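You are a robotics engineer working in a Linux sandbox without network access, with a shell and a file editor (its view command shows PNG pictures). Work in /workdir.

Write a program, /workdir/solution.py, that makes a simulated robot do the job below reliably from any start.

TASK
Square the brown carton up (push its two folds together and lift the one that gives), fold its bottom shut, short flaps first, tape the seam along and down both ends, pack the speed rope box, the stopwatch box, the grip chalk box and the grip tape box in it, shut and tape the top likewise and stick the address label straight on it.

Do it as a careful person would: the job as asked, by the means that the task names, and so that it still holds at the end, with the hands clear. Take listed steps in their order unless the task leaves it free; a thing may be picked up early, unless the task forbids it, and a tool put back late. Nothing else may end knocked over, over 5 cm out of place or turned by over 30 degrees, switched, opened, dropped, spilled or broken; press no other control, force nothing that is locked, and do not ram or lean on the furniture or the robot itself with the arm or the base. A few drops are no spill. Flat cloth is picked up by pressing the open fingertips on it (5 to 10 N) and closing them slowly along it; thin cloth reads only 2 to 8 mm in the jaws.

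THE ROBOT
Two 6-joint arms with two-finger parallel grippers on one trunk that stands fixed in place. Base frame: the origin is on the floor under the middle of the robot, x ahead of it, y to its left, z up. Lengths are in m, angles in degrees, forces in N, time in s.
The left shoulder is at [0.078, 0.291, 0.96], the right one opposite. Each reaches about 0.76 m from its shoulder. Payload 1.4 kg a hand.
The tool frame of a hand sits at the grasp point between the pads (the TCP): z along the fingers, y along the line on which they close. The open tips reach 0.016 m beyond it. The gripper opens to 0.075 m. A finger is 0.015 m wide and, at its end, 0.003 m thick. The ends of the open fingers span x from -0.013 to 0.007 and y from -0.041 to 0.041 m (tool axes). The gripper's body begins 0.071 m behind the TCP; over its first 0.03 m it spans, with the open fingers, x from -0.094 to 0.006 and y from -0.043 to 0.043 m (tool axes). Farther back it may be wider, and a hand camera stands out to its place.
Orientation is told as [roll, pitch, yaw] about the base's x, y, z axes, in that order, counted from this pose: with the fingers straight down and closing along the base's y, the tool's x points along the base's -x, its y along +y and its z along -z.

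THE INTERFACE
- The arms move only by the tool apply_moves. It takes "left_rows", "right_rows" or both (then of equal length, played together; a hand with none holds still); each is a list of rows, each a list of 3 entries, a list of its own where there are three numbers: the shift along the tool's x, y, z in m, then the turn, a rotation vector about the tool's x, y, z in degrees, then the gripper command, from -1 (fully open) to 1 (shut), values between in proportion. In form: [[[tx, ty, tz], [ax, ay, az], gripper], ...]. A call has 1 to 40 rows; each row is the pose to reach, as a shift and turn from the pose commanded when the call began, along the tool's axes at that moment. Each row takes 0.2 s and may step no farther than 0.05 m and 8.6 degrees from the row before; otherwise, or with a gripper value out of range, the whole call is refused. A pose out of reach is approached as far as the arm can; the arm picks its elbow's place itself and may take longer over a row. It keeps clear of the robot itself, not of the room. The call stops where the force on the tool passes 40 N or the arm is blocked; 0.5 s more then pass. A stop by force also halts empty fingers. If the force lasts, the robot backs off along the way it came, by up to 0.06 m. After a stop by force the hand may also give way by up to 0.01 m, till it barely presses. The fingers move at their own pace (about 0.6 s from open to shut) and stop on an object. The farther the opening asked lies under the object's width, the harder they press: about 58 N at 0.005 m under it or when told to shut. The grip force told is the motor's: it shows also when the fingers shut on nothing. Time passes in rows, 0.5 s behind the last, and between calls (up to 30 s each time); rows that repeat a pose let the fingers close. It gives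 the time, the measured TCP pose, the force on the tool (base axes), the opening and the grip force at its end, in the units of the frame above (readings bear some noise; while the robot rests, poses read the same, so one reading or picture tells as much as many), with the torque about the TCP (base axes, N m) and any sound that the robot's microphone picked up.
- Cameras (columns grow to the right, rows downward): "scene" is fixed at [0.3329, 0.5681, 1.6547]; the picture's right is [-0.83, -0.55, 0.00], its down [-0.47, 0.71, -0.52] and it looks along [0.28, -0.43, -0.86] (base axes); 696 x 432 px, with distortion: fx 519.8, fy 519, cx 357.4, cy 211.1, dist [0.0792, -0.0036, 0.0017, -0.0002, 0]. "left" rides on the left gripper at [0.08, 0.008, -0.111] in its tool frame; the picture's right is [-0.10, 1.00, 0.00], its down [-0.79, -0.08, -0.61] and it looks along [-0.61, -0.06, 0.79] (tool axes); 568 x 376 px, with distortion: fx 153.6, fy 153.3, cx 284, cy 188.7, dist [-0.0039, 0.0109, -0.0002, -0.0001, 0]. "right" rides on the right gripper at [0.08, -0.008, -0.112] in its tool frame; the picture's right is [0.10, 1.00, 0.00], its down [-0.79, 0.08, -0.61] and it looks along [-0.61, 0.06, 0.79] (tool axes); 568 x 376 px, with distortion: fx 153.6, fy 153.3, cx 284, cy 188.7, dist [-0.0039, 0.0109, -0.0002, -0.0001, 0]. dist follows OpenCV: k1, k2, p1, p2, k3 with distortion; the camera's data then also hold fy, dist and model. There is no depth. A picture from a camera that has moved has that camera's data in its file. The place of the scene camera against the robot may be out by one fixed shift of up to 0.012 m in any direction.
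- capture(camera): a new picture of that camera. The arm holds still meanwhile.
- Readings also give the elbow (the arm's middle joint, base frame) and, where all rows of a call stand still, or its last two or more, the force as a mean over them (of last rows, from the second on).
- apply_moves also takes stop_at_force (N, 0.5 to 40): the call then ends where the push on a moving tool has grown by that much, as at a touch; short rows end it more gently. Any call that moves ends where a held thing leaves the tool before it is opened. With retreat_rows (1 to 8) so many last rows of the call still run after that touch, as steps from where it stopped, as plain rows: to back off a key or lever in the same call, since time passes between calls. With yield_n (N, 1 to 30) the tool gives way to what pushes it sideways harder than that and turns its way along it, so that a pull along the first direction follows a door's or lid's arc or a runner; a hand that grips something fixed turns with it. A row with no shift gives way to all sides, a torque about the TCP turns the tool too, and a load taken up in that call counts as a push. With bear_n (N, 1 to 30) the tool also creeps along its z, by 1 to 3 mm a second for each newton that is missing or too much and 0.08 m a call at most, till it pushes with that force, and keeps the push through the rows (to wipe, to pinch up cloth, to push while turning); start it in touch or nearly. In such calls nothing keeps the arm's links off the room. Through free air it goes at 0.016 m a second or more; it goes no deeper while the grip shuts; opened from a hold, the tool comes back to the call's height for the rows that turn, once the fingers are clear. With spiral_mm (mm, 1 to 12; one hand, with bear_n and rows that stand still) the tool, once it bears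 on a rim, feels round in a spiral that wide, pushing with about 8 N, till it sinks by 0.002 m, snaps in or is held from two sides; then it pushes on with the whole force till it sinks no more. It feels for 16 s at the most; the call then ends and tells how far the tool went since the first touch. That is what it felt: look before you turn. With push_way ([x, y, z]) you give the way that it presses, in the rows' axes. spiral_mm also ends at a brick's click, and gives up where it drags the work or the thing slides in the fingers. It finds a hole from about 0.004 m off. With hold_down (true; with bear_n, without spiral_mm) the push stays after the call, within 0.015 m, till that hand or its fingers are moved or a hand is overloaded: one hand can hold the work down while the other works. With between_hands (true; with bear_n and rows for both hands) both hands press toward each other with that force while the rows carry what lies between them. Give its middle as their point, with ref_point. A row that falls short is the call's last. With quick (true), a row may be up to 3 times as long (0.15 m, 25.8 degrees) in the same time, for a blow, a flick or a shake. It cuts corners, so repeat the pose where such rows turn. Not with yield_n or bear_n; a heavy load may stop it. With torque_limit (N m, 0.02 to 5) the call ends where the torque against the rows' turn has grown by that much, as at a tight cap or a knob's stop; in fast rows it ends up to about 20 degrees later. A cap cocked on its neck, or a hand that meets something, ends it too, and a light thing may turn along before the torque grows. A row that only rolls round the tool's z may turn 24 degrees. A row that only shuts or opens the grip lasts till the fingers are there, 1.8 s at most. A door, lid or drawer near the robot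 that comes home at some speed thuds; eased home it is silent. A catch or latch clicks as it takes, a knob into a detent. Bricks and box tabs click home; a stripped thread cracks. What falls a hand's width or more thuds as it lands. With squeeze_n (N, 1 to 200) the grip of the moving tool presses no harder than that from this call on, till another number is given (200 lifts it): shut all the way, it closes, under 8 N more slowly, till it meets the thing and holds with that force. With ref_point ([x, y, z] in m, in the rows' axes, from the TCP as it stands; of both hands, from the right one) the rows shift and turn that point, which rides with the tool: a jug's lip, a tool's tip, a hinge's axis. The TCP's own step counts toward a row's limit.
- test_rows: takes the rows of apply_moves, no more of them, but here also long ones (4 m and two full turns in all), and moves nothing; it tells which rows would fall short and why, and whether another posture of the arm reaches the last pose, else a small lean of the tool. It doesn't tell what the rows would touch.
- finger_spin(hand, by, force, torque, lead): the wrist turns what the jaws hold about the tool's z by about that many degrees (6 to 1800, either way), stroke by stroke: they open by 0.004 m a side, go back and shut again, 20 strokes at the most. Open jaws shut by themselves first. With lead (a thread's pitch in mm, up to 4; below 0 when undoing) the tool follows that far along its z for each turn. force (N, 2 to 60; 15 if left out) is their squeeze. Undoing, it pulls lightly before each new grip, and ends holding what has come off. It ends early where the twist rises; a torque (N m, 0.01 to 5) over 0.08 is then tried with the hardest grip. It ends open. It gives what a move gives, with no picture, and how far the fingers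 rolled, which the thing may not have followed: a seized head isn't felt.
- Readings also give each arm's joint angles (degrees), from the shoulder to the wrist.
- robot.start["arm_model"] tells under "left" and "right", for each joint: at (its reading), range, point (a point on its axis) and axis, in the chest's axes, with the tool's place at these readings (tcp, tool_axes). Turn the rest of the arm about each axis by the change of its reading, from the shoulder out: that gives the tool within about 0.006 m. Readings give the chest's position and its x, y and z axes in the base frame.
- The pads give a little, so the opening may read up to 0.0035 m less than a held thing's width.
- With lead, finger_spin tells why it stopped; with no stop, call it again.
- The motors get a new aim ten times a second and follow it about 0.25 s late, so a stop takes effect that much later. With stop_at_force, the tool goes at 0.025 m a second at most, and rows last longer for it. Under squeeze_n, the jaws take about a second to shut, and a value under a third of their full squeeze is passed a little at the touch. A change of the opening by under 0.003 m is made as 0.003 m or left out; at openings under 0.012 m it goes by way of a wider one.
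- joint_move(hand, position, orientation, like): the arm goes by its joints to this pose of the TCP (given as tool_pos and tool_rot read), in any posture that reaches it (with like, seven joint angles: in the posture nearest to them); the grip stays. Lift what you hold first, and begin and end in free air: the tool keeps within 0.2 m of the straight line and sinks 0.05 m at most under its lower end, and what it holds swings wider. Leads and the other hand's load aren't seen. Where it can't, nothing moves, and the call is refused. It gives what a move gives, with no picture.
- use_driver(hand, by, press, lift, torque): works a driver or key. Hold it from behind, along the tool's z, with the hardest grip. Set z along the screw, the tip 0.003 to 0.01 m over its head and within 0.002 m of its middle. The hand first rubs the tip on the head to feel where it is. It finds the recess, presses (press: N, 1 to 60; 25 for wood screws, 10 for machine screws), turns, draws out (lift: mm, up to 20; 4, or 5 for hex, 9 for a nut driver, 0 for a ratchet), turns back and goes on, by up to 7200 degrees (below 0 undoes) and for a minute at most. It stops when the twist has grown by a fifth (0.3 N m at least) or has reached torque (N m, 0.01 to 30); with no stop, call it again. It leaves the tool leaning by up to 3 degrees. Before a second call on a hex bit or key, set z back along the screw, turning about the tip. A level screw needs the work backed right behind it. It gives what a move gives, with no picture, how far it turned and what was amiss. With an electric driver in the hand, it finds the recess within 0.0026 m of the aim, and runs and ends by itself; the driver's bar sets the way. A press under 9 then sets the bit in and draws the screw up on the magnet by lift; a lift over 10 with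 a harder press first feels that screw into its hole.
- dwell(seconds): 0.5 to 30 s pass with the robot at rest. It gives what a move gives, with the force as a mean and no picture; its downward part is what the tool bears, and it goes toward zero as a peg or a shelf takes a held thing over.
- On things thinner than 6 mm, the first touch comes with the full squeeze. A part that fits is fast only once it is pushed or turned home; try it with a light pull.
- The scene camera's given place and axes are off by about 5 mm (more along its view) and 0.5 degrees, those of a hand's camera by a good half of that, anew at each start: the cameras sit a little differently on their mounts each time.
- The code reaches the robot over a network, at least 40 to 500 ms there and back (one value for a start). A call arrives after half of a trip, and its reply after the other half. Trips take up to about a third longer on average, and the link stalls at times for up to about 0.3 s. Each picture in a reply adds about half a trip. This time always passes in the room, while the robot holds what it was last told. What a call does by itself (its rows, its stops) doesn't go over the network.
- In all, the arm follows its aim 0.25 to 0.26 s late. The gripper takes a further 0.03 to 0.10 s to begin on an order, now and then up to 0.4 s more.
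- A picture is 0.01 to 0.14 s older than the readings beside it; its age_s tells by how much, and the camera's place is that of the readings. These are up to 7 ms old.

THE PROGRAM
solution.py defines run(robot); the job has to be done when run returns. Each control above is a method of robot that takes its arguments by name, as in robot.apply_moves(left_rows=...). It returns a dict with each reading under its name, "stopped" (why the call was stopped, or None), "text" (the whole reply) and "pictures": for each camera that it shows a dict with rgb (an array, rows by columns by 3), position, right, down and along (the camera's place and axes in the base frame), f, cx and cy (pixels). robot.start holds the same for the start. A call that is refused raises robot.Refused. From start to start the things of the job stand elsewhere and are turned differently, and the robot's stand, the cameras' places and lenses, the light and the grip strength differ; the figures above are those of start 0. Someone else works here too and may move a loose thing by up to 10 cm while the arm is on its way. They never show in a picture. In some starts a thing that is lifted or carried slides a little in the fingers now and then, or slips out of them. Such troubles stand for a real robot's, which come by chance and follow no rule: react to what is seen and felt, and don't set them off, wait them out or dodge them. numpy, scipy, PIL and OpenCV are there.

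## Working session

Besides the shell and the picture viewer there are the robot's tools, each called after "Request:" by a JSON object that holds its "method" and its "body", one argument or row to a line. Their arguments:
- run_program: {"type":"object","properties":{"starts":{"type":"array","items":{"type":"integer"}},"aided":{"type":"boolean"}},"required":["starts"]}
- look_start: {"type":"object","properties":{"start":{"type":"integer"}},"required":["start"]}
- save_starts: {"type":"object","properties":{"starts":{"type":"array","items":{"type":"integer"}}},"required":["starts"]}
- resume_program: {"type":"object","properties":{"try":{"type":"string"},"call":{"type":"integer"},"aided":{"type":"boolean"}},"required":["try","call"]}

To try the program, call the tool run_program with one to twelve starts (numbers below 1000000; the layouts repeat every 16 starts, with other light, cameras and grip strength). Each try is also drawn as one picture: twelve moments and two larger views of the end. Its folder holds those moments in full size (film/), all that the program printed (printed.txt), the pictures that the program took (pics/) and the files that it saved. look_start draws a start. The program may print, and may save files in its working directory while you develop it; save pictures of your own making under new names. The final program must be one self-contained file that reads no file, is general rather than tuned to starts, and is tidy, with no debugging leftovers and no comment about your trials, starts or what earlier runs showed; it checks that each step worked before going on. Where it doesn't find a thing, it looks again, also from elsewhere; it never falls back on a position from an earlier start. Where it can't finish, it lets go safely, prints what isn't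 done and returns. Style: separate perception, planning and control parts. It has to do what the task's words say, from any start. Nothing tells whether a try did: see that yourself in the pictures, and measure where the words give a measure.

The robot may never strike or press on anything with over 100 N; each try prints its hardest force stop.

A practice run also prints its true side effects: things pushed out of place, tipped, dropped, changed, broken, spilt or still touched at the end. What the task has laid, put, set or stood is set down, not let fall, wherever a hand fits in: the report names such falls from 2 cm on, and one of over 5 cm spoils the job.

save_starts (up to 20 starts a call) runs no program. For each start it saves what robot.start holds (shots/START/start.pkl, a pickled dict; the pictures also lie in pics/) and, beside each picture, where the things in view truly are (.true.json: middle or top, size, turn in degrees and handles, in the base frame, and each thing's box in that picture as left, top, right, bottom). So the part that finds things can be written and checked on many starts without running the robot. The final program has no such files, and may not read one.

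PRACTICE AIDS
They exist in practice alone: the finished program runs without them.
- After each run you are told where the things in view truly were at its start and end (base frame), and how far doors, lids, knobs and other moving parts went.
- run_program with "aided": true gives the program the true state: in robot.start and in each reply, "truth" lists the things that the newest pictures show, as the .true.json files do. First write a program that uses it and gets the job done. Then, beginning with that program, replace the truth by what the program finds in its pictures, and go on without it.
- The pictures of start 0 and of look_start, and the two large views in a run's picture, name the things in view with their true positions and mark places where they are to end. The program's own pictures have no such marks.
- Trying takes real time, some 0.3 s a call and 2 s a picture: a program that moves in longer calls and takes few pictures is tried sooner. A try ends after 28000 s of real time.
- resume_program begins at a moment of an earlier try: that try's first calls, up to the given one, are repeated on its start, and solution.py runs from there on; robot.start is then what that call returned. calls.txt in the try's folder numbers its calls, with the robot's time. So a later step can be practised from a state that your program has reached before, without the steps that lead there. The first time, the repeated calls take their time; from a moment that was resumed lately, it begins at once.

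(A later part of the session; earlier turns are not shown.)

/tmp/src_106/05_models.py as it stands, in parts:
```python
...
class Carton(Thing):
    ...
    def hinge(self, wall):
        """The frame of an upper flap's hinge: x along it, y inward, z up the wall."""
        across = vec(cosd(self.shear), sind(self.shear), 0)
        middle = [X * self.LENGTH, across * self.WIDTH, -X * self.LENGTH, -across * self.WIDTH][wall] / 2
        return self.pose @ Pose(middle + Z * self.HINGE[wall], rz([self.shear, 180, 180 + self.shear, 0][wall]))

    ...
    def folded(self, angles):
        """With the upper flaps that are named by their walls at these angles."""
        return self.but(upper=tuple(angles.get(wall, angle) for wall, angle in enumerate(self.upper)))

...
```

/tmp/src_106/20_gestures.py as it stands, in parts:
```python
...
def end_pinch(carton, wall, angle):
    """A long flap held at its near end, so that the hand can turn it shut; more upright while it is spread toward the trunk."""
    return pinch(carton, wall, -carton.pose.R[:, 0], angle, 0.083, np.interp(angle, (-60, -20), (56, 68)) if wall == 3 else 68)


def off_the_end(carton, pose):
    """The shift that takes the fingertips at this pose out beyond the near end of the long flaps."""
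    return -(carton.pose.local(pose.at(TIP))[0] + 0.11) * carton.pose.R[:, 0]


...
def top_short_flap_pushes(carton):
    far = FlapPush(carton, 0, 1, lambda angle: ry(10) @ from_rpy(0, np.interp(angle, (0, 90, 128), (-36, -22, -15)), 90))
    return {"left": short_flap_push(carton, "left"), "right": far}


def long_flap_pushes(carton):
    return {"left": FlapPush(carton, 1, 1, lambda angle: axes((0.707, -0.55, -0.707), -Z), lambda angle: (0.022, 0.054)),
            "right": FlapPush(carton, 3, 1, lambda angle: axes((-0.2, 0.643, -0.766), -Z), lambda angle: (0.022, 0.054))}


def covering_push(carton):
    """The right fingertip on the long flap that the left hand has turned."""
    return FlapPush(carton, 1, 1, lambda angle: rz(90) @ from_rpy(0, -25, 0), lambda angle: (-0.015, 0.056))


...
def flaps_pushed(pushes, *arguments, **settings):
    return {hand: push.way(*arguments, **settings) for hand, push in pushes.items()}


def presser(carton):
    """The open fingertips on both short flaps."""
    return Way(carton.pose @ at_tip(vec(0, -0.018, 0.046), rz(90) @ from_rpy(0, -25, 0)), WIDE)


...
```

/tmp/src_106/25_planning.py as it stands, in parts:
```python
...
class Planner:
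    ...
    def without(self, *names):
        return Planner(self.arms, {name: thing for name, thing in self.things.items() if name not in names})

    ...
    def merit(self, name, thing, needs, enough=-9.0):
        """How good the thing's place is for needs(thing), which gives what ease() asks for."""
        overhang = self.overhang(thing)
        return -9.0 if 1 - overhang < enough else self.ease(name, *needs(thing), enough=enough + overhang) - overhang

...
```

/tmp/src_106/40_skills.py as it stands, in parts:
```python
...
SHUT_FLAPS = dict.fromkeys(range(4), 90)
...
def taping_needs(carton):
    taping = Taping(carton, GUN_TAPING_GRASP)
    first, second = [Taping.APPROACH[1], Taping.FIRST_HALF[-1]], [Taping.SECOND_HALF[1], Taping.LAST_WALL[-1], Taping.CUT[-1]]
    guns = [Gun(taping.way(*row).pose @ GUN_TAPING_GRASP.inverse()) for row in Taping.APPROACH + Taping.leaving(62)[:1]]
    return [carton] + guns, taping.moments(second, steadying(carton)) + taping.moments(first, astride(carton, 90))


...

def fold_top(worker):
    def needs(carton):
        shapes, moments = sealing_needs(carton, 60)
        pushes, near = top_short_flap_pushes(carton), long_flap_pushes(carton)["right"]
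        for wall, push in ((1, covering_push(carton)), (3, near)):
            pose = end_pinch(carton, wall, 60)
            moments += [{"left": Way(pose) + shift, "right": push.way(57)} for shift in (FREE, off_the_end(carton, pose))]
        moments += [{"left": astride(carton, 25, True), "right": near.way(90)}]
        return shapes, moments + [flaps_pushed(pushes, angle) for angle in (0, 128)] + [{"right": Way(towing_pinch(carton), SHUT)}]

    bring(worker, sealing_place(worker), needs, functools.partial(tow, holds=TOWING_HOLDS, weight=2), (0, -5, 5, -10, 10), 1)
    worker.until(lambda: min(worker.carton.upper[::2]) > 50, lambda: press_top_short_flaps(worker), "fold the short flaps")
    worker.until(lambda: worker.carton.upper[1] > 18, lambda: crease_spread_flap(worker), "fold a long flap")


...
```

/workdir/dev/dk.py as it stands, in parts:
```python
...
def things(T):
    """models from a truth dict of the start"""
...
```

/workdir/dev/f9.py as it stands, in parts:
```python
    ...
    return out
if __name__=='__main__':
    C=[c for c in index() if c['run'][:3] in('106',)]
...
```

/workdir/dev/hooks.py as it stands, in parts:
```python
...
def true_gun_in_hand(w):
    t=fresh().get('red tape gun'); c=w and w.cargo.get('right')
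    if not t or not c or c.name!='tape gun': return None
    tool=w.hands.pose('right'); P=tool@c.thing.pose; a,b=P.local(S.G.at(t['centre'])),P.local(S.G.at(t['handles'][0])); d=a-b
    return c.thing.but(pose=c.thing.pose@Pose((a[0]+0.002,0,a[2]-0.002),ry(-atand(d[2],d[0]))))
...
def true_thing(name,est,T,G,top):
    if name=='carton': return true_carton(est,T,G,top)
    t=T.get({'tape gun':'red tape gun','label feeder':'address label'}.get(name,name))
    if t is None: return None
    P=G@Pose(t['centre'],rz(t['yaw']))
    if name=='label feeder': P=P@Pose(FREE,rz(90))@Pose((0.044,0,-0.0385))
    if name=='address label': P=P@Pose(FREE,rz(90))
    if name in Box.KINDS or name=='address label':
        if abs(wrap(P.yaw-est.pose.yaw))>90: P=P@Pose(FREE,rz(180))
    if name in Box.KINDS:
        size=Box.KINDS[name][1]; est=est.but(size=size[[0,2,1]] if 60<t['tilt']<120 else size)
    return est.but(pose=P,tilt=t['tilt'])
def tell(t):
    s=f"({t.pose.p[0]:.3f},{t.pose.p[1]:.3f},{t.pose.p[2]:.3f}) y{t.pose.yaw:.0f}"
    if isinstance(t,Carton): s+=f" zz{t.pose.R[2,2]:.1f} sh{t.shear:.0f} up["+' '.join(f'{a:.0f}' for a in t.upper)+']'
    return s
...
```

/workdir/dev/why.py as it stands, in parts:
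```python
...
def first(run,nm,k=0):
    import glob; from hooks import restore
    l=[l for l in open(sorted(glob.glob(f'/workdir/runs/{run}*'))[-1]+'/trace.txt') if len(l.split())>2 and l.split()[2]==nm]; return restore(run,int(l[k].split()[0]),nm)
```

```bash
cd /workdir/dev; export OMP_NUM_THREADS=1 OPENBLAS_NUM_THREADS=1; cat > mp.py <<'E'
from hooks import *
from why import *
def grid(P,c,sets,yaws,xs=np.arange(0.42,0.581,0.02),ys=np.arange(0.06,-0.161,-0.02)):
    for yaw in yaws:
        print(f'yaw {yaw}: y from {ys[0]:.2f} to {ys[-1]:.2f};',' | '.join(sets))
        for x in xs[::-1]:
            print(f'{x:.2f}',' | '.join(''.join((lambda m:'.' if m<-0.4 else '-' if m<0 else '#' if m>0.95 else str(int(m*10)))(P.merit('carton',c.put(x,y,yaw),n,-0.5)) for y in ys) for n in sets.values()))
def short(c):
    p=top_short_flap_pushes(c); return [c],[flaps_pushed(p,0,gap=0.025),flaps_pushed(p,0),flaps_pushed(p,128),flaps_pushed(p,65,gap=0.05)]
def long_(wall):
    def n(c):
        push=covering_push(c) if wall==1 else long_flap_pushes(c)['right']; s=c.upper[wall]; out=c.hinge(wall).R@rx(-s)@Z; pose=end_pinch(c,wall,60)
        m=[{'left':Way(end_pinch(c,wall,s),0.05)+0.045*out}]+[{'left':Way(end_pinch(c,wall,a),SHUT)} for a in (s,s/2,0)]
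        if wall==1: m+=[{'left':Way(end_pinch(c,1,a),SHUT),'right':presser(c)} for a in (0,60)]
        m+=[{'left':Way(pose,SHUT)+sh,'right':push.way(57)} for sh in (FREE,off_the_end(c,pose))]+[{'right':push.way(92)}]
        return [c],m
    return n
if __name__=='__main__':
    w=first('106_start29','fold_top'); P=w.planner.without('label feeder','tape gun','placard'); c=w.carton
    grid(P,c,{'short':short,'f1':long_(1),'f3':long_(3),'tape':lambda c:taping_needs(c.folded(SHUT_FLAPS))},(-45,-33,-20,-8))
E
python mp.py
```

```text
yaw -45: y from 0.06 to -0.16; short | f1 | f3 | tape
0.58 112233444444 | ...445567777 | 888888888888 | ............
0.56 233445455665 | .44556778888 | 888888888888 | ............
0.54 444455667777 | -02577888888 | 678888888888 | ............
0.52 456667778888 | ..-147888888 | 234455555555 | ............
0.50 567778888888 | ...-04888888 | -00000000000 | ............
0.48 677888888888 | ....-1588888 | ------------ | .......1....
0.46 899888888888 | .....-345667 | ............ | ......177777
0.44 ###########9 | .....-012233 | ............ | ......444444
0.42 ###########9 | ......----00 | ............ | .....-00000-
yaw -33: y from 0.06 to -0.16; short | f1 | f3 | tape
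0.58 001122232322 | ...-55566777 | 88888888885. | ............
0.56 112233333434 | ..5556677888 | 88888888886. | ............
0.54 223344455544 | 035677788888 | 88888888887. | ..38888888-.
0.52 334456666666 | .-3778888888 | 55568888887. | ..8888888888
0.50 445567777777 | .-0578888888 | 0001355666.. | .-6666667777
0.48 566778888888 | ..-234456678 | ...--01111.. | .-4444444444
0.46 788888888888 | ..--01123344 | .....-----.. | .-3333333333
0.44 9########### | ...----00112 | ............ | ..2222222222
0.42 777888888999 | ...--------- | ............ | ..----------
yaw -20: y from 0.06 to -0.16; short | f1 | f3 | tape
0.58 -----0-00000 | .....5556667 | 6667764..... | ............
0.56 --0001111111 | ...456667778 | 4578864..... | ............
0.54 011122222222 | .55667778888 | -02577...... | ............
0.52 123233433334 | 456555567888 | .--136...... | .6666666651-
0.50 334444445444 | 421000013468 | ...--3...... | 3333444443-.
0.48 455556666666 | ---...---025 | ....-....... | 3333333222-.
0.46 677788888888 | .........--1 | ............ | 3333333332-.
0.44 555555666666 | ...........- | ............ | 3333444442-.
0.42 000011111111 | ............ | ............ | ------0000-.
yaw -8: y from 0.06 to -0.16; short | f1 | f3 | tape
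0.58 ......------ | .......05666 | 3........... | ............
0.56 ..---------- | ....-1346777 | 2........... | ............
0.54 ------000000 | .....--02478 | ............ | ............
0.52 -00011112211 | ........-035 | ............ | ............
0.50 111222233223 | .........--1 | ............ | ............
0.48 233344444444 | ...........- | ............ | ...333-.....
0.46 455566667775 | ............ | ............ | 444443-.....
0.44 112222222233 | ............ | ............ | 444443-.....
0.42 ------------ | ............ | ............ | 333333-.....
```

```bash
cd /workdir/dev; export OMP_NUM_THREADS=1 OPENBLAS_NUM_THREADS=1; cat > mp2.py <<'E'
from mp import *
c=first('106_start29','fold_top').carton
for r in ('106_start24','106_start25','106_start29','105_start21'):
    w=first(r,'fold_top'); P=w.planner; print(r,{n:tell(t) for n,t in w.things.items() if t and n in('label feeder','tape gun')})
    grid(P,c,{'short':short,'f1':long_(1),'f3':long_(3),'tape':lambda c:taping_needs(c.folded(SHUT_FLAPS))},(-39,-30),xs=np.arange(0.44,0.561,0.02))
E
python mp2.py
```

```text
106_start24 {'tape gun': '(0.464,-0.374,0.749) y57', 'label feeder': '(0.628,-0.180,0.756) y-9'}
yaw -39: y from 0.06 to -0.16; short | f1 | f3 | tape
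0.56 ............ | ............ | ............ | ............
0.54 -13-........ | ..--........ | -13-........ | ............
0.52 4455-....... | ....-....... | 4455-....... | ............
0.50 45661-...... | ....--...... | 11000-...... | ............
0.48 667784--.... | .....---.... | --...---.... | ............
0.46 7888887--... | .....-0--... | ............ | ....-.......
0.44 999#####4--- | .....------- | ............ | ....2-.....-
yaw -30: y from 0.06 to -0.16; short | f1 | f3 | tape
0.56 ............ | ............ | ............ | ............
0.54 -02......... | .-1......... | -00......... | -02.........
0.52 2342........ | ..-2........ | ...-........ | -882........
0.50 3445--...... | ..-1--...... | .....-...... | .666-.......
0.48 45665---.... | ...01---.... | .......-.... | .333........
0.46 6778885----. | ...--------. | ............ | .111........
0.44 88######60-- | ...-.....--- | ............ | .0000-......
106_start25 {'tape gun': '(0.420,-0.416,0.749) y60', 'label feeder': '(0.628,-0.256,0.756) y1'}
yaw -39: y from 0.06 to -0.16; short | f1 | f3 | tape
0.56 ............ | ............ | ............ | ............
0.54 ............ | ............ | ............ | ............
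0.52 ---------... | ..-------... | ---------... | .....--.....
0.50 456677783-.. | ...-15883-.. | 111000000-.. | ....188-....
0.48 6677888884-. | ....-34454-. | -----------. | ....566-....
0.46 788888899992 | ....-0112232 | ............ | ....3332-...
0.44 ############ | .....----001 | ............ | ...-22111-..
yaw -30: y from 0.06 to -0.16; short | f1 | f3 | tape
0.56 ............ | ............ | ............ | ............
0.54 ............ | ............ | ............ | ............
0.52 0000000-.... | .-00000-.... | ---0000-.... | ......0-....
0.50 444556672... | .-1556772... | ...--0342... | -4444444....
0.48 556677888--. | ..-122334--. | .....----... | -2222211-...
0.46 677899999961 | ..---0011221 | ............ | .1000000-...
0.44 89####999998 | ..-------000 | ............ | .00000000--.
106_start29 {'tape gun': '(0.452,-0.404,0.749) y58', 'label feeder': '(0.654,-0.208,0.756) y-9'}
yaw -39: y from 0.06 to -0.16; short | f1 | f3 | tape
0.56 ............ | ............ | ............ | ............
0.54 .....0-..... | .....0-..... | .....0-..... | ............
0.52 344566--.... | .--378--.... | 456777--.... | ............
0.50 55667783-... | ...04883-... | 22222222-... | ....0-......
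0.48 667788884--- | ...-14564--- | ------------ | ....5--.....
0.46 88888888880- | ....-123340- | ............ | ....44-.....
0.44 ###########6 | ....---00122 | ............ | ...-221----3
yaw -30: y from 0.06 to -0.16; short | f1 | f3 | tape
0.56 ............ | ............ | ............ | ............
0.54 ......-..... | ......-..... | ......-..... | ............
0.52 344445--.... | -26776--.... | 223466--.... | -56784......
0.50 44556660--.. | .-467860--.. | ----1360-... | -55551......
0.48 566677884--- | .-1234454--- | ....--233... | -33331-.....
0.46 77889888884- | ..--0122334- | ......---... | .333332.....
0.44 89########## | ..----001122 | ............ | .222222-....
105_start21 {'tape gun': '(0.461,-0.433,0.749) y58', 'label feeder': '(0.667,-0.257,0.756) y-17'}
yaw -39: y from 0.06 to -0.16; short | f1 | f3 | tape
0.56 ............ | ............ | ............ | ............
0.54 ............ | ............ | ............ | ............
0.52 -........--- | .........--- | -........--- | ............
0.50 456531---83- | ..-131---83- | 111111---22- | ....11--....
0.48 677888888888 | ...-35567888 | ------------ | ....4444-...
0.46 889999999999 | ...-11234455 | ............ | ....22220-..
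0.44 9########### | ....---00122 | ............ | ...-11111111
yaw -30: y from 0.06 to -0.16; short | f1 | f3 | tape
0.56 ............ | ............ | ............ | ............
0.54 ..........-. | ..........-. | ..........-. | ............
0.52 0--.......-- | ---.......-- | 0--......... | ............
0.50 44566420--2- | .0566420--2- | ---13420-... | .....120-...
0.48 567778888888 | .-1234556778 | ...--1222... | -11011000...
0.46 778999999999 | .--001223445 | .....----... | .00000000-..
0.44 7888899##### | ..----001122 | ............ | .0000000000-
```

```bash
cd /workdir/dev; export OMP_NUM_THREADS=1 OPENBLAS_NUM_THREADS=1; cat > mp2.py <<'E'
from mp import *
w=first('106_start29','fold_top'); c=w.carton; w.planner=w.planner.without('label feeder','tape gun','placard')
for p in ((0.48,0.02,-33),(0.48,-0.04,-33),(0.46,-0.08,-33),(0.50,0.02,-22),(0.48,-0.04,-20)): why(w,'carton',c.put(*p),long_(1),0.5)
for p in ((0.48,-0.04,-33),(0.48,-0.04,-43),(0.52,-0.04,-43),(0.55,-0.04,-33),(0.5,0.06,-33),(0.5,-0.04,-15)): why(w,'carton',c.put(*p).folded(SHUT_FLAPS),taping_needs,0.5)
w=first('106_start24','fold_top')
for p in ((0.48,-0.04,-33),(0.50,-0.02,-33),(0.47,-0.07,-30)):
    why(w,'carton',c.put(*p),long_(1),0.3); why(w,'carton',c.put(*p).folded(SHUT_FLAPS),taping_needs,0.3)
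E
python mp2.py | cut -c1-420
```

```text
   [0.48  0.02  0.772] -33 merit -0.18 overhang 0.18; m7 arm[[49, 38, 156, -90, 124, -54], [36, 60, 40, 56, 81, -19]] 0.00
   [ 0.48  -0.04   0.772] -33 merit 0.41 overhang 0.19
   [ 0.46  -0.08   0.772] -33 merit 0.26 overhang 0.11; m7 arm[[63, 40, 139, -71, 138, -49], [28, 39, 78, 41, 78, -27]] 0.37
   [0.5   0.02  0.772] -22 merit 0.44 overhang 0.20
   [ 0.48  -0.04   0.772] -20 merit -0.47 overhang 0.16; m1 arm[[11, 47, 145, -93, 61, 66]] -0.31
   [ 0.48  -0.04   0.772] -33 merit 0.44 overhang 0.19
   [ 0.48  -0.04   0.772] -43 merit -0.52 overhang 0.19; m1 arm[[80, 33, 118, -43, 138, -44], [15, 73, 42, 61, 30, 4]] -0.33
   [ 0.52  -0.04   0.772] -43 merit -12.45 overhang 0.20; m0 arm[[66, 17, 115, -25, 122, -37], None] -12.25; m1 arm[[74, 35, 115, -44, 133, -46], None] -12.25; m2 arm[[59, 16, 119, -26, 110, -22], None] -12.25
   [ 0.55  -0.04   0.772] -33 merit 0.80 overhang 0.20
   [0.5   0.06  0.772] -33 merit -1.44 overhang 0.20; m0 arm[[72, 23, 107, -24, 118, -38], [3, 64, 62, 55, 30, -1]] -0.10; m1 arm[[80, 39, 107, -42, 129, -48], [3, 64, 62, 55, 30, -1]] -1.24
   [ 0.5   -0.04   0.772] -15 merit 0.37 overhang 0.20
   [ 0.48  -0.04   0.772] -33 merit 0.07 overhang 0.20; shape0 label feeder 0.27
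   [ 0.48  -0.04   0.772] -33 merit -1.55 overhang 0.20; shape0 label feeder 0.27; shape2 label feeder -1.35
   [ 0.5   -0.02   0.772] -33 merit -0.00 overhang 0.20; shape0 label feeder 0.20
   [ 0.5   -0.02   0.772] -33 merit -0.76 overhang 0.20; shape0 label feeder 0.20; shape2 label feeder -0.56
   [ 0.47  -0.07   0.772] -30 merit -0.20 overhang 0.16; shape0 label feeder -0.04; m1 arm[[11, 47, 136, -83, 51, 64]] 0.20
   [ 0.47  -0.07   0.772] -30 merit -1.50 overhang 0.16; shape0 label feeder -0.04; shape2 label feeder -1.35
```

```bash
cd /workdir; wc -l dev/src/*.py; cat dev/src/30_control.py
```

```text
   255 dev/src/00_geometry.py
   326 dev/src/05_models.py
   353 dev/src/08_seeing.py
   171 dev/src/10_calibration.py
   111 dev/src/12_tracking.py
   389 dev/src/20_gestures.py
   253 dev/src/25_planning.py
   248 dev/src/30_control.py
   319 dev/src/35_worker.py
   887 dev/src/40_skills.py
    21 dev/src/60_job.py
  3333 total


# =====================================================================================
# Control: motion of the two hands
# =====================================================================================

class Hands:
    """Moves the hands along paths of true poses, making up for the joints' offsets, give and friction."""

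    FRICTION, LOAD_FRICTION = vec(0.45, 0.33, 0.3, 0.75, 0.7, 0.75), 0.17
    STIFFNESS, GREATEST_GIVE = np.radians(vec(80, 80, 80, 10, 10, 10)), vec(9.6, 9.6, 9.6, 13, 25, 13)

    def __init__(self, robot):
        self.robot, self.reading, self.heard = robot, robot.start, []
        self.arms = {hand: Arm(hand) for hand in HANDS}
        self.sent = {hand: self.read_pose(hand) for hand in HANDS}
        self.jaws = {hand: WIDE for hand in HANDS}
        self.load = {hand: None for hand in HANDS}
        self.aim, self.lead, self.trim, self.push = {}, {}, {}, {}
        for hand, arm in self.arms.items():
            arm.mount = arm.nominal_mount = self.sent[hand].inverse() @ Camera(robot.start["pictures"][hand]).pose
            self.aim_at_rest(hand)

    # ---- readings

    def call(self, control, **arguments):
        reply = getattr(self.robot, control)(**arguments)
        if "left_tool_pos" in reply:
            self.reading = reply
        self.heard += [word for line in re.findall(r"heard: (.*)", reply["text"]) for word in re.findall(r"\w+", line)]
        return reply

    def read_pose(self, hand):
        return Pose(self.reading[hand + "_tool_pos"], from_rpy(*self.reading[hand + "_tool_rot"]))

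    def readings(self, hand):
        return np.delete(np.array(self.reading[hand + "_joint angles"], float), 2)

    def opening(self, hand):
        return self.reading[hand + "_width"]

    def torques(self, hand, angles, wrench):
        """The joints' torques that exert this wrench and bear what the hand carries."""
        arm = self.arms[hand]
        if self.load[hand]:
            weight, centre = self.load[hand]
            wrench = wrench + weight * np.r_[Z, np.cross(arm.tool(angles).R @ centre, Z)]
        return arm.jacobian(angles).T @ wrench

    def angles(self, hand):
        """The joints' true angles."""
        arm = self.arms[hand]
        angles = self.readings(hand) + arm.offsets
        return angles - arm.FLEX * (arm.weight(angles) + self.torques(hand, angles, self.push[hand]))

    def pose(self, hand):
        """Where the tool truly is."""
        return self.arms[hand].tool(self.angles(hand))

    def target(self, hand):
        """Where the tool was last told to be."""
        return self.arms[hand].tool(self.aim[hand])

    def lag(self, hand):
        """By how much the fingertips fall short of their target."""
        return self.target(hand).at(TIP) - self.pose(hand).at(TIP)

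    def exerted(self, hand):
        """The force that the tool exerts, from how far the joints are held back."""
        arm, angles = self.arms[hand], self.angles(hand)
        told = Arm(hand).solve(self.sent[hand]) - self.lead[hand] - self.trim[hand]
        torque = self.STIFFNESS * (told - self.readings(hand)) - self.torques(hand, angles, np.zeros(6))
        J = arm.jacobian(angles)
        at_tip = J[:3] + np.cross(J[3:].T, arm.tool(angles).R @ TIP).T
        weight = 1 / (self.STIFFNESS * self.FRICTION + self.LOAD_FRICTION * abs(arm.weight(angles)))
        return np.linalg.lstsq(at_tip.T * weight[:, None], torque * weight, rcond=None)[0]

    def picture(self, hand):
        """A view from a hand's camera, with the robot's own parts marked in it."""
        view, arm, other = View(self.call("capture", camera=hand)["pictures"][hand], hand), self.arms[hand], OTHER[hand]
        view.angles, view.pose = self.angles(hand) - arm.offsets, self.pose(hand) @ arm.mount
        view.hidden = gripper_mask(view, arm, self.opening(hand))
        own = arm_balls(arm, self.angles(hand), self.opening(hand))[-11:]
        view.mark_robot(np.vstack([own, arm_balls(self.arms[other], self.angles(other), self.opening(other))]))
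        return view

    # ---- motion

    def aim_at_rest(self, hand):
        self.lead[hand], self.trim[hand], self.push[hand] = np.zeros((3, 6))
        self.aim[hand] = self.angles(hand)

    def order(self, hand, angles, wrench):
        """The readings to ask for, friction aside, to stand at these angles with this wrench; and the friction there."""
        arm, torques = self.arms[hand], self.torques(hand, angles, wrench)
        borne = arm.weight(angles) + torques
        return (angles - arm.offsets + arm.FLEX * borne + torques / self.STIFFNESS,
                self.FRICTION + self.LOAD_FRICTION * abs(borne) / self.STIFFNESS)

    def bearable(self, hand, angles, wrench):
        """As much of the wrench as the joints can exert without the robot taking the arm for blocked."""
        idle, friction = self.order(hand, angles, np.zeros(6))
        give = (1 + self.LOAD_FRICTION) * abs(self.order(hand, angles, wrench)[0] - idle)
        return wrench / max(1, (give / (self.GREATEST_GIVE - friction)).max())

    def play(self, tracks, rest=1, **options):
        """Plays tracks of (angles, jaws, wrench), one entry a row, for one hand or both together."""
        rows = {}
        for hand, track in tracks.items():
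            arm, lead, trim = self.arms[hand], self.lead[hand], self.trim[hand]
            last, rows[hand] = self.order(hand, self.aim[hand], self.push[hand])[0], []
            for angles, jaws, wrench in track + track[-1:] * rest:
                order, friction = self.order(hand, angles, wrench)
                lead = np.clip(lead + 6 * (order - last), -friction, friction)
                trim, last = trim * np.exp(-abs(order - last) / 12), order
                rows[hand].append((arm.nominal(np.clip(order + lead + trim, arm.LOW + 0.3, arm.HIGH - 0.3)), jaws))
            self.aim[hand], self.lead[hand], self.trim[hand], self.push[hand] = angles, lead, trim, wrench
        rows = [dict(zip(tracks, row)) for row in zip(*rows.values())]
        while rows:
            rows = self.spaced(rows)
            rows = self.send(rows[:40], options) + rows[40:]

    def spaced(self, rows):
        """The rows, with as many put between them as it takes to keep the steps short."""
        spaced, last = [], dict(self.sent)
        for row in rows:
            parts = int(max(max(np.divide(last[hand].gap(pose), (0.048, 8.3))) for hand, (pose, _) in row.items())) + 1
            spaced += [{hand: (last[hand].blend(pose, k / parts), jaws) for hand, (pose, jaws) in row.items()}
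                       for k in range(1, parts + 1)]
            last.update({hand: pose for hand, (pose, _) in row.items()})
        return spaced

    def send(self, rows, options):
        """Makes one call. Returns the rows that are left if it was stopped for a thing that has not really left the jaws."""
        arguments, openings = {}, {hand: self.opening(hand) for hand in HANDS}
        rows = [{hand: row.get(hand, (self.sent[hand], self.jaws[hand])) for hand in rows[0]} for row in rows]
        for hand in rows[0]:
            back = self.sent[hand].inverse()
            moves = [(back @ row[hand][0], np.clip(1 - 2 * row[hand][1] / WIDE, -1, 1)) for row in rows]
            arguments[hand + "_rows"] = [[move.p.tolist(), rotvec(move.R).tolist(), float(grip)] for move, grip in moves]
            self.sent[hand], self.jaws[hand] = rows[-1][hand]
        try:
            reply = self.call("apply_moves", **arguments, **options)
            trouble = reply["stopped"] or "out of reach" in reply["text"] and "a pose was out of reach"
        except self.robot.Refused as refusal:
            trouble = str(refusal)
        if not trouble:
            return []
        standing = {hand: (self.sent[hand], self.jaws[hand]) for hand in HANDS if self.push[hand].any()}
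        for hand in HANDS:
            self.resync(hand)
        slip = re.search(r"row (\d+) \((\w+) hand\): the held thing left", trouble)
        if slip and self.opening(slip[2]) > 0.8 * openings[slip[2]] - 0.0001:
            return [standing | row for row in rows[min(int(slip[1]), len(rows) - 1):]]
        for hand in HANDS:
            self.aim_at_rest(hand)
        raise Failed(trouble)

    def resync(self, hand):
        """Makes the commanded pose known again after a call that ended early."""
        pose = self.read_pose(hand)
        with contextlib.suppress(self.robot.Refused):
            self.call("joint_move", hand=hand, position=pose.p.tolist(), orientation=to_rpy(pose.R).tolist(),
                      like=list(self.reading[hand + "_joint angles"]))
        self.sent[hand] = pose

    def follow(self, speed=0.12, spin=30.0, rest=1, curved=False, options=None, **paths):
        """Moves through waypoints (poses or Ways), given per hand; both hands keep in step.

        Legs are straight, or with `curved` straight in joint space."""
        tracks = {hand: [] for hand in paths}
        state = {hand: (self.target(hand), self.aim[hand], self.jaws[hand], self.push[hand]) for hand in paths}
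        for ways in zip(*paths.values()):
            goal, count = {}, 1
            for hand, way in zip(paths, ways):
                way = way if isinstance(way, Way) else Way(way)
                before, angles_before, jaws, wrench_before = state[hand]
                pose = way.pose_for(self.arms[hand]) if way.pose else before
                angles = self.reach(hand, pose) if way.pose else angles_before
                wrench = wrench_before if way.push is None else np.r_[way.push, np.cross(pose.R @ way.at, way.push)]
                goal[hand] = (pose, angles, jaws if way.jaws is None else way.jaws, self.bearable(hand, angles, wrench))
                distance, angle = before.gap(pose)
                seconds = max(distance / speed, angle / spin, abs(angles - angles_before).max() / (1.5 * spin),
                              np.linalg.norm((wrench - wrench_before)[:3]) / 12)
                count = max(count, int(np.ceil(seconds / 0.2 - 1e-3)))
            for hand in paths:
                (a, qa, _, wa), (b, qb, jaws, wb) = state[hand], goal[hand]
                tracks[hand] += [(qa + t * (qb - qa) if curved or a is b else self.reach(hand, a.blend(b, t)),
                                  jaws, wa + t * (wb - wa)) for t in np.arange(1, count + 1) / count]
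            state = goal
        for hand, track in tracks.items():
            (before, _, _), (angles, jaws, wrench) = ([(self.aim[hand], 0, 0)] + track)[-2:]
            track[-1:-1] = [(before + t * (angles - before), jaws, wrench) for t in (0.6, 0.88) if rest]
        self.play(tracks, rest, **(options or {}))

    def reach(self, hand, pose):
        angles = self.arms[hand].solve(pose)
        if self.arms[hand].margin(angles) < -4:
            raise Failed(f"the {hand} hand cannot reach {np.round(pose.p, 3).tolist()}")
        return angles

    def move(self, hand, *waypoints, **settings):
        self.follow(**{hand: waypoints}, **settings)

    def together(self, *moments, **settings):
        """Moves through moments, each of which gives the waypoints of the hands by name."""
        self.follow(**{hand: [moment[hand] for moment in moments] for hand in moments[0]}, **settings)

    def shift(self, hand, by, **settings):
        self.move(hand, self.arms[hand].eased(self.target(hand) + by), **settings)

    def settle(self, *hands, within=0.002):
        """In free air, trims away what the hands are off their targets."""
        for _ in range(3):
            off = [hand for hand in hands if np.linalg.norm(self.lag(hand)) > within]
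            if not off:
                return
            for hand in off:
                error, friction = self.aim[hand] - self.angles(hand), self.order(hand, self.aim[hand], self.push[hand])[1]
                way, astray = np.sign(error), abs(error) > 0.12
                ahead = np.clip(way * (self.lead[hand] + self.trim[hand] + error), 0.8 * friction, friction + 1.5)
                self.lead[hand] = np.where(astray, way * friction, self.lead[hand])
                self.trim[hand] = np.where(astray, way * (ahead - friction), self.trim[hand])
            self.follow(**{hand: [Way()] for hand in off})

    def relieve(self, hand):
        """Stops the hand pressing on whatever holds it off its target; returns whether anything did."""
        lag = self.lag(hand)
        if np.linalg.norm(lag) > 0.008:
            self.move(hand, Way(self.target(hand) - lag + 0.002 * unit(lag), push=FREE), speed=0.05, rest=2)
        return np.linalg.norm(lag) > 0.008

    def lower(self, hand, way):
        """Goes to a waypoint bit by bit, and stays where something bears the hand first; returns whether it got there."""
        start, goal = self.target(hand), way.pose_for(self.arms[hand])
        for share in np.linspace(0, 1, 2 + int(start.gap(goal)[0] / 0.011))[1:]:
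            self.move(hand, start.blend(goal, share), speed=0.04, rest=2)
            if self.lag(hand)[2] < -0.007 and self.relieve(hand):
                return False
        return True

    def set_jaws(self, hand, *openings):
        self.move(hand, *[Way(jaws=opening) for opening in openings], rest=3)

    def grip(self, hand, squeeze):
        """Shuts the jaws with this force and returns the opening at which they stopped."""
        self.move(hand, Way(jaws=SHUT), rest=6, options={"squeeze_n": squeeze})
        return self.opening(hand)
```

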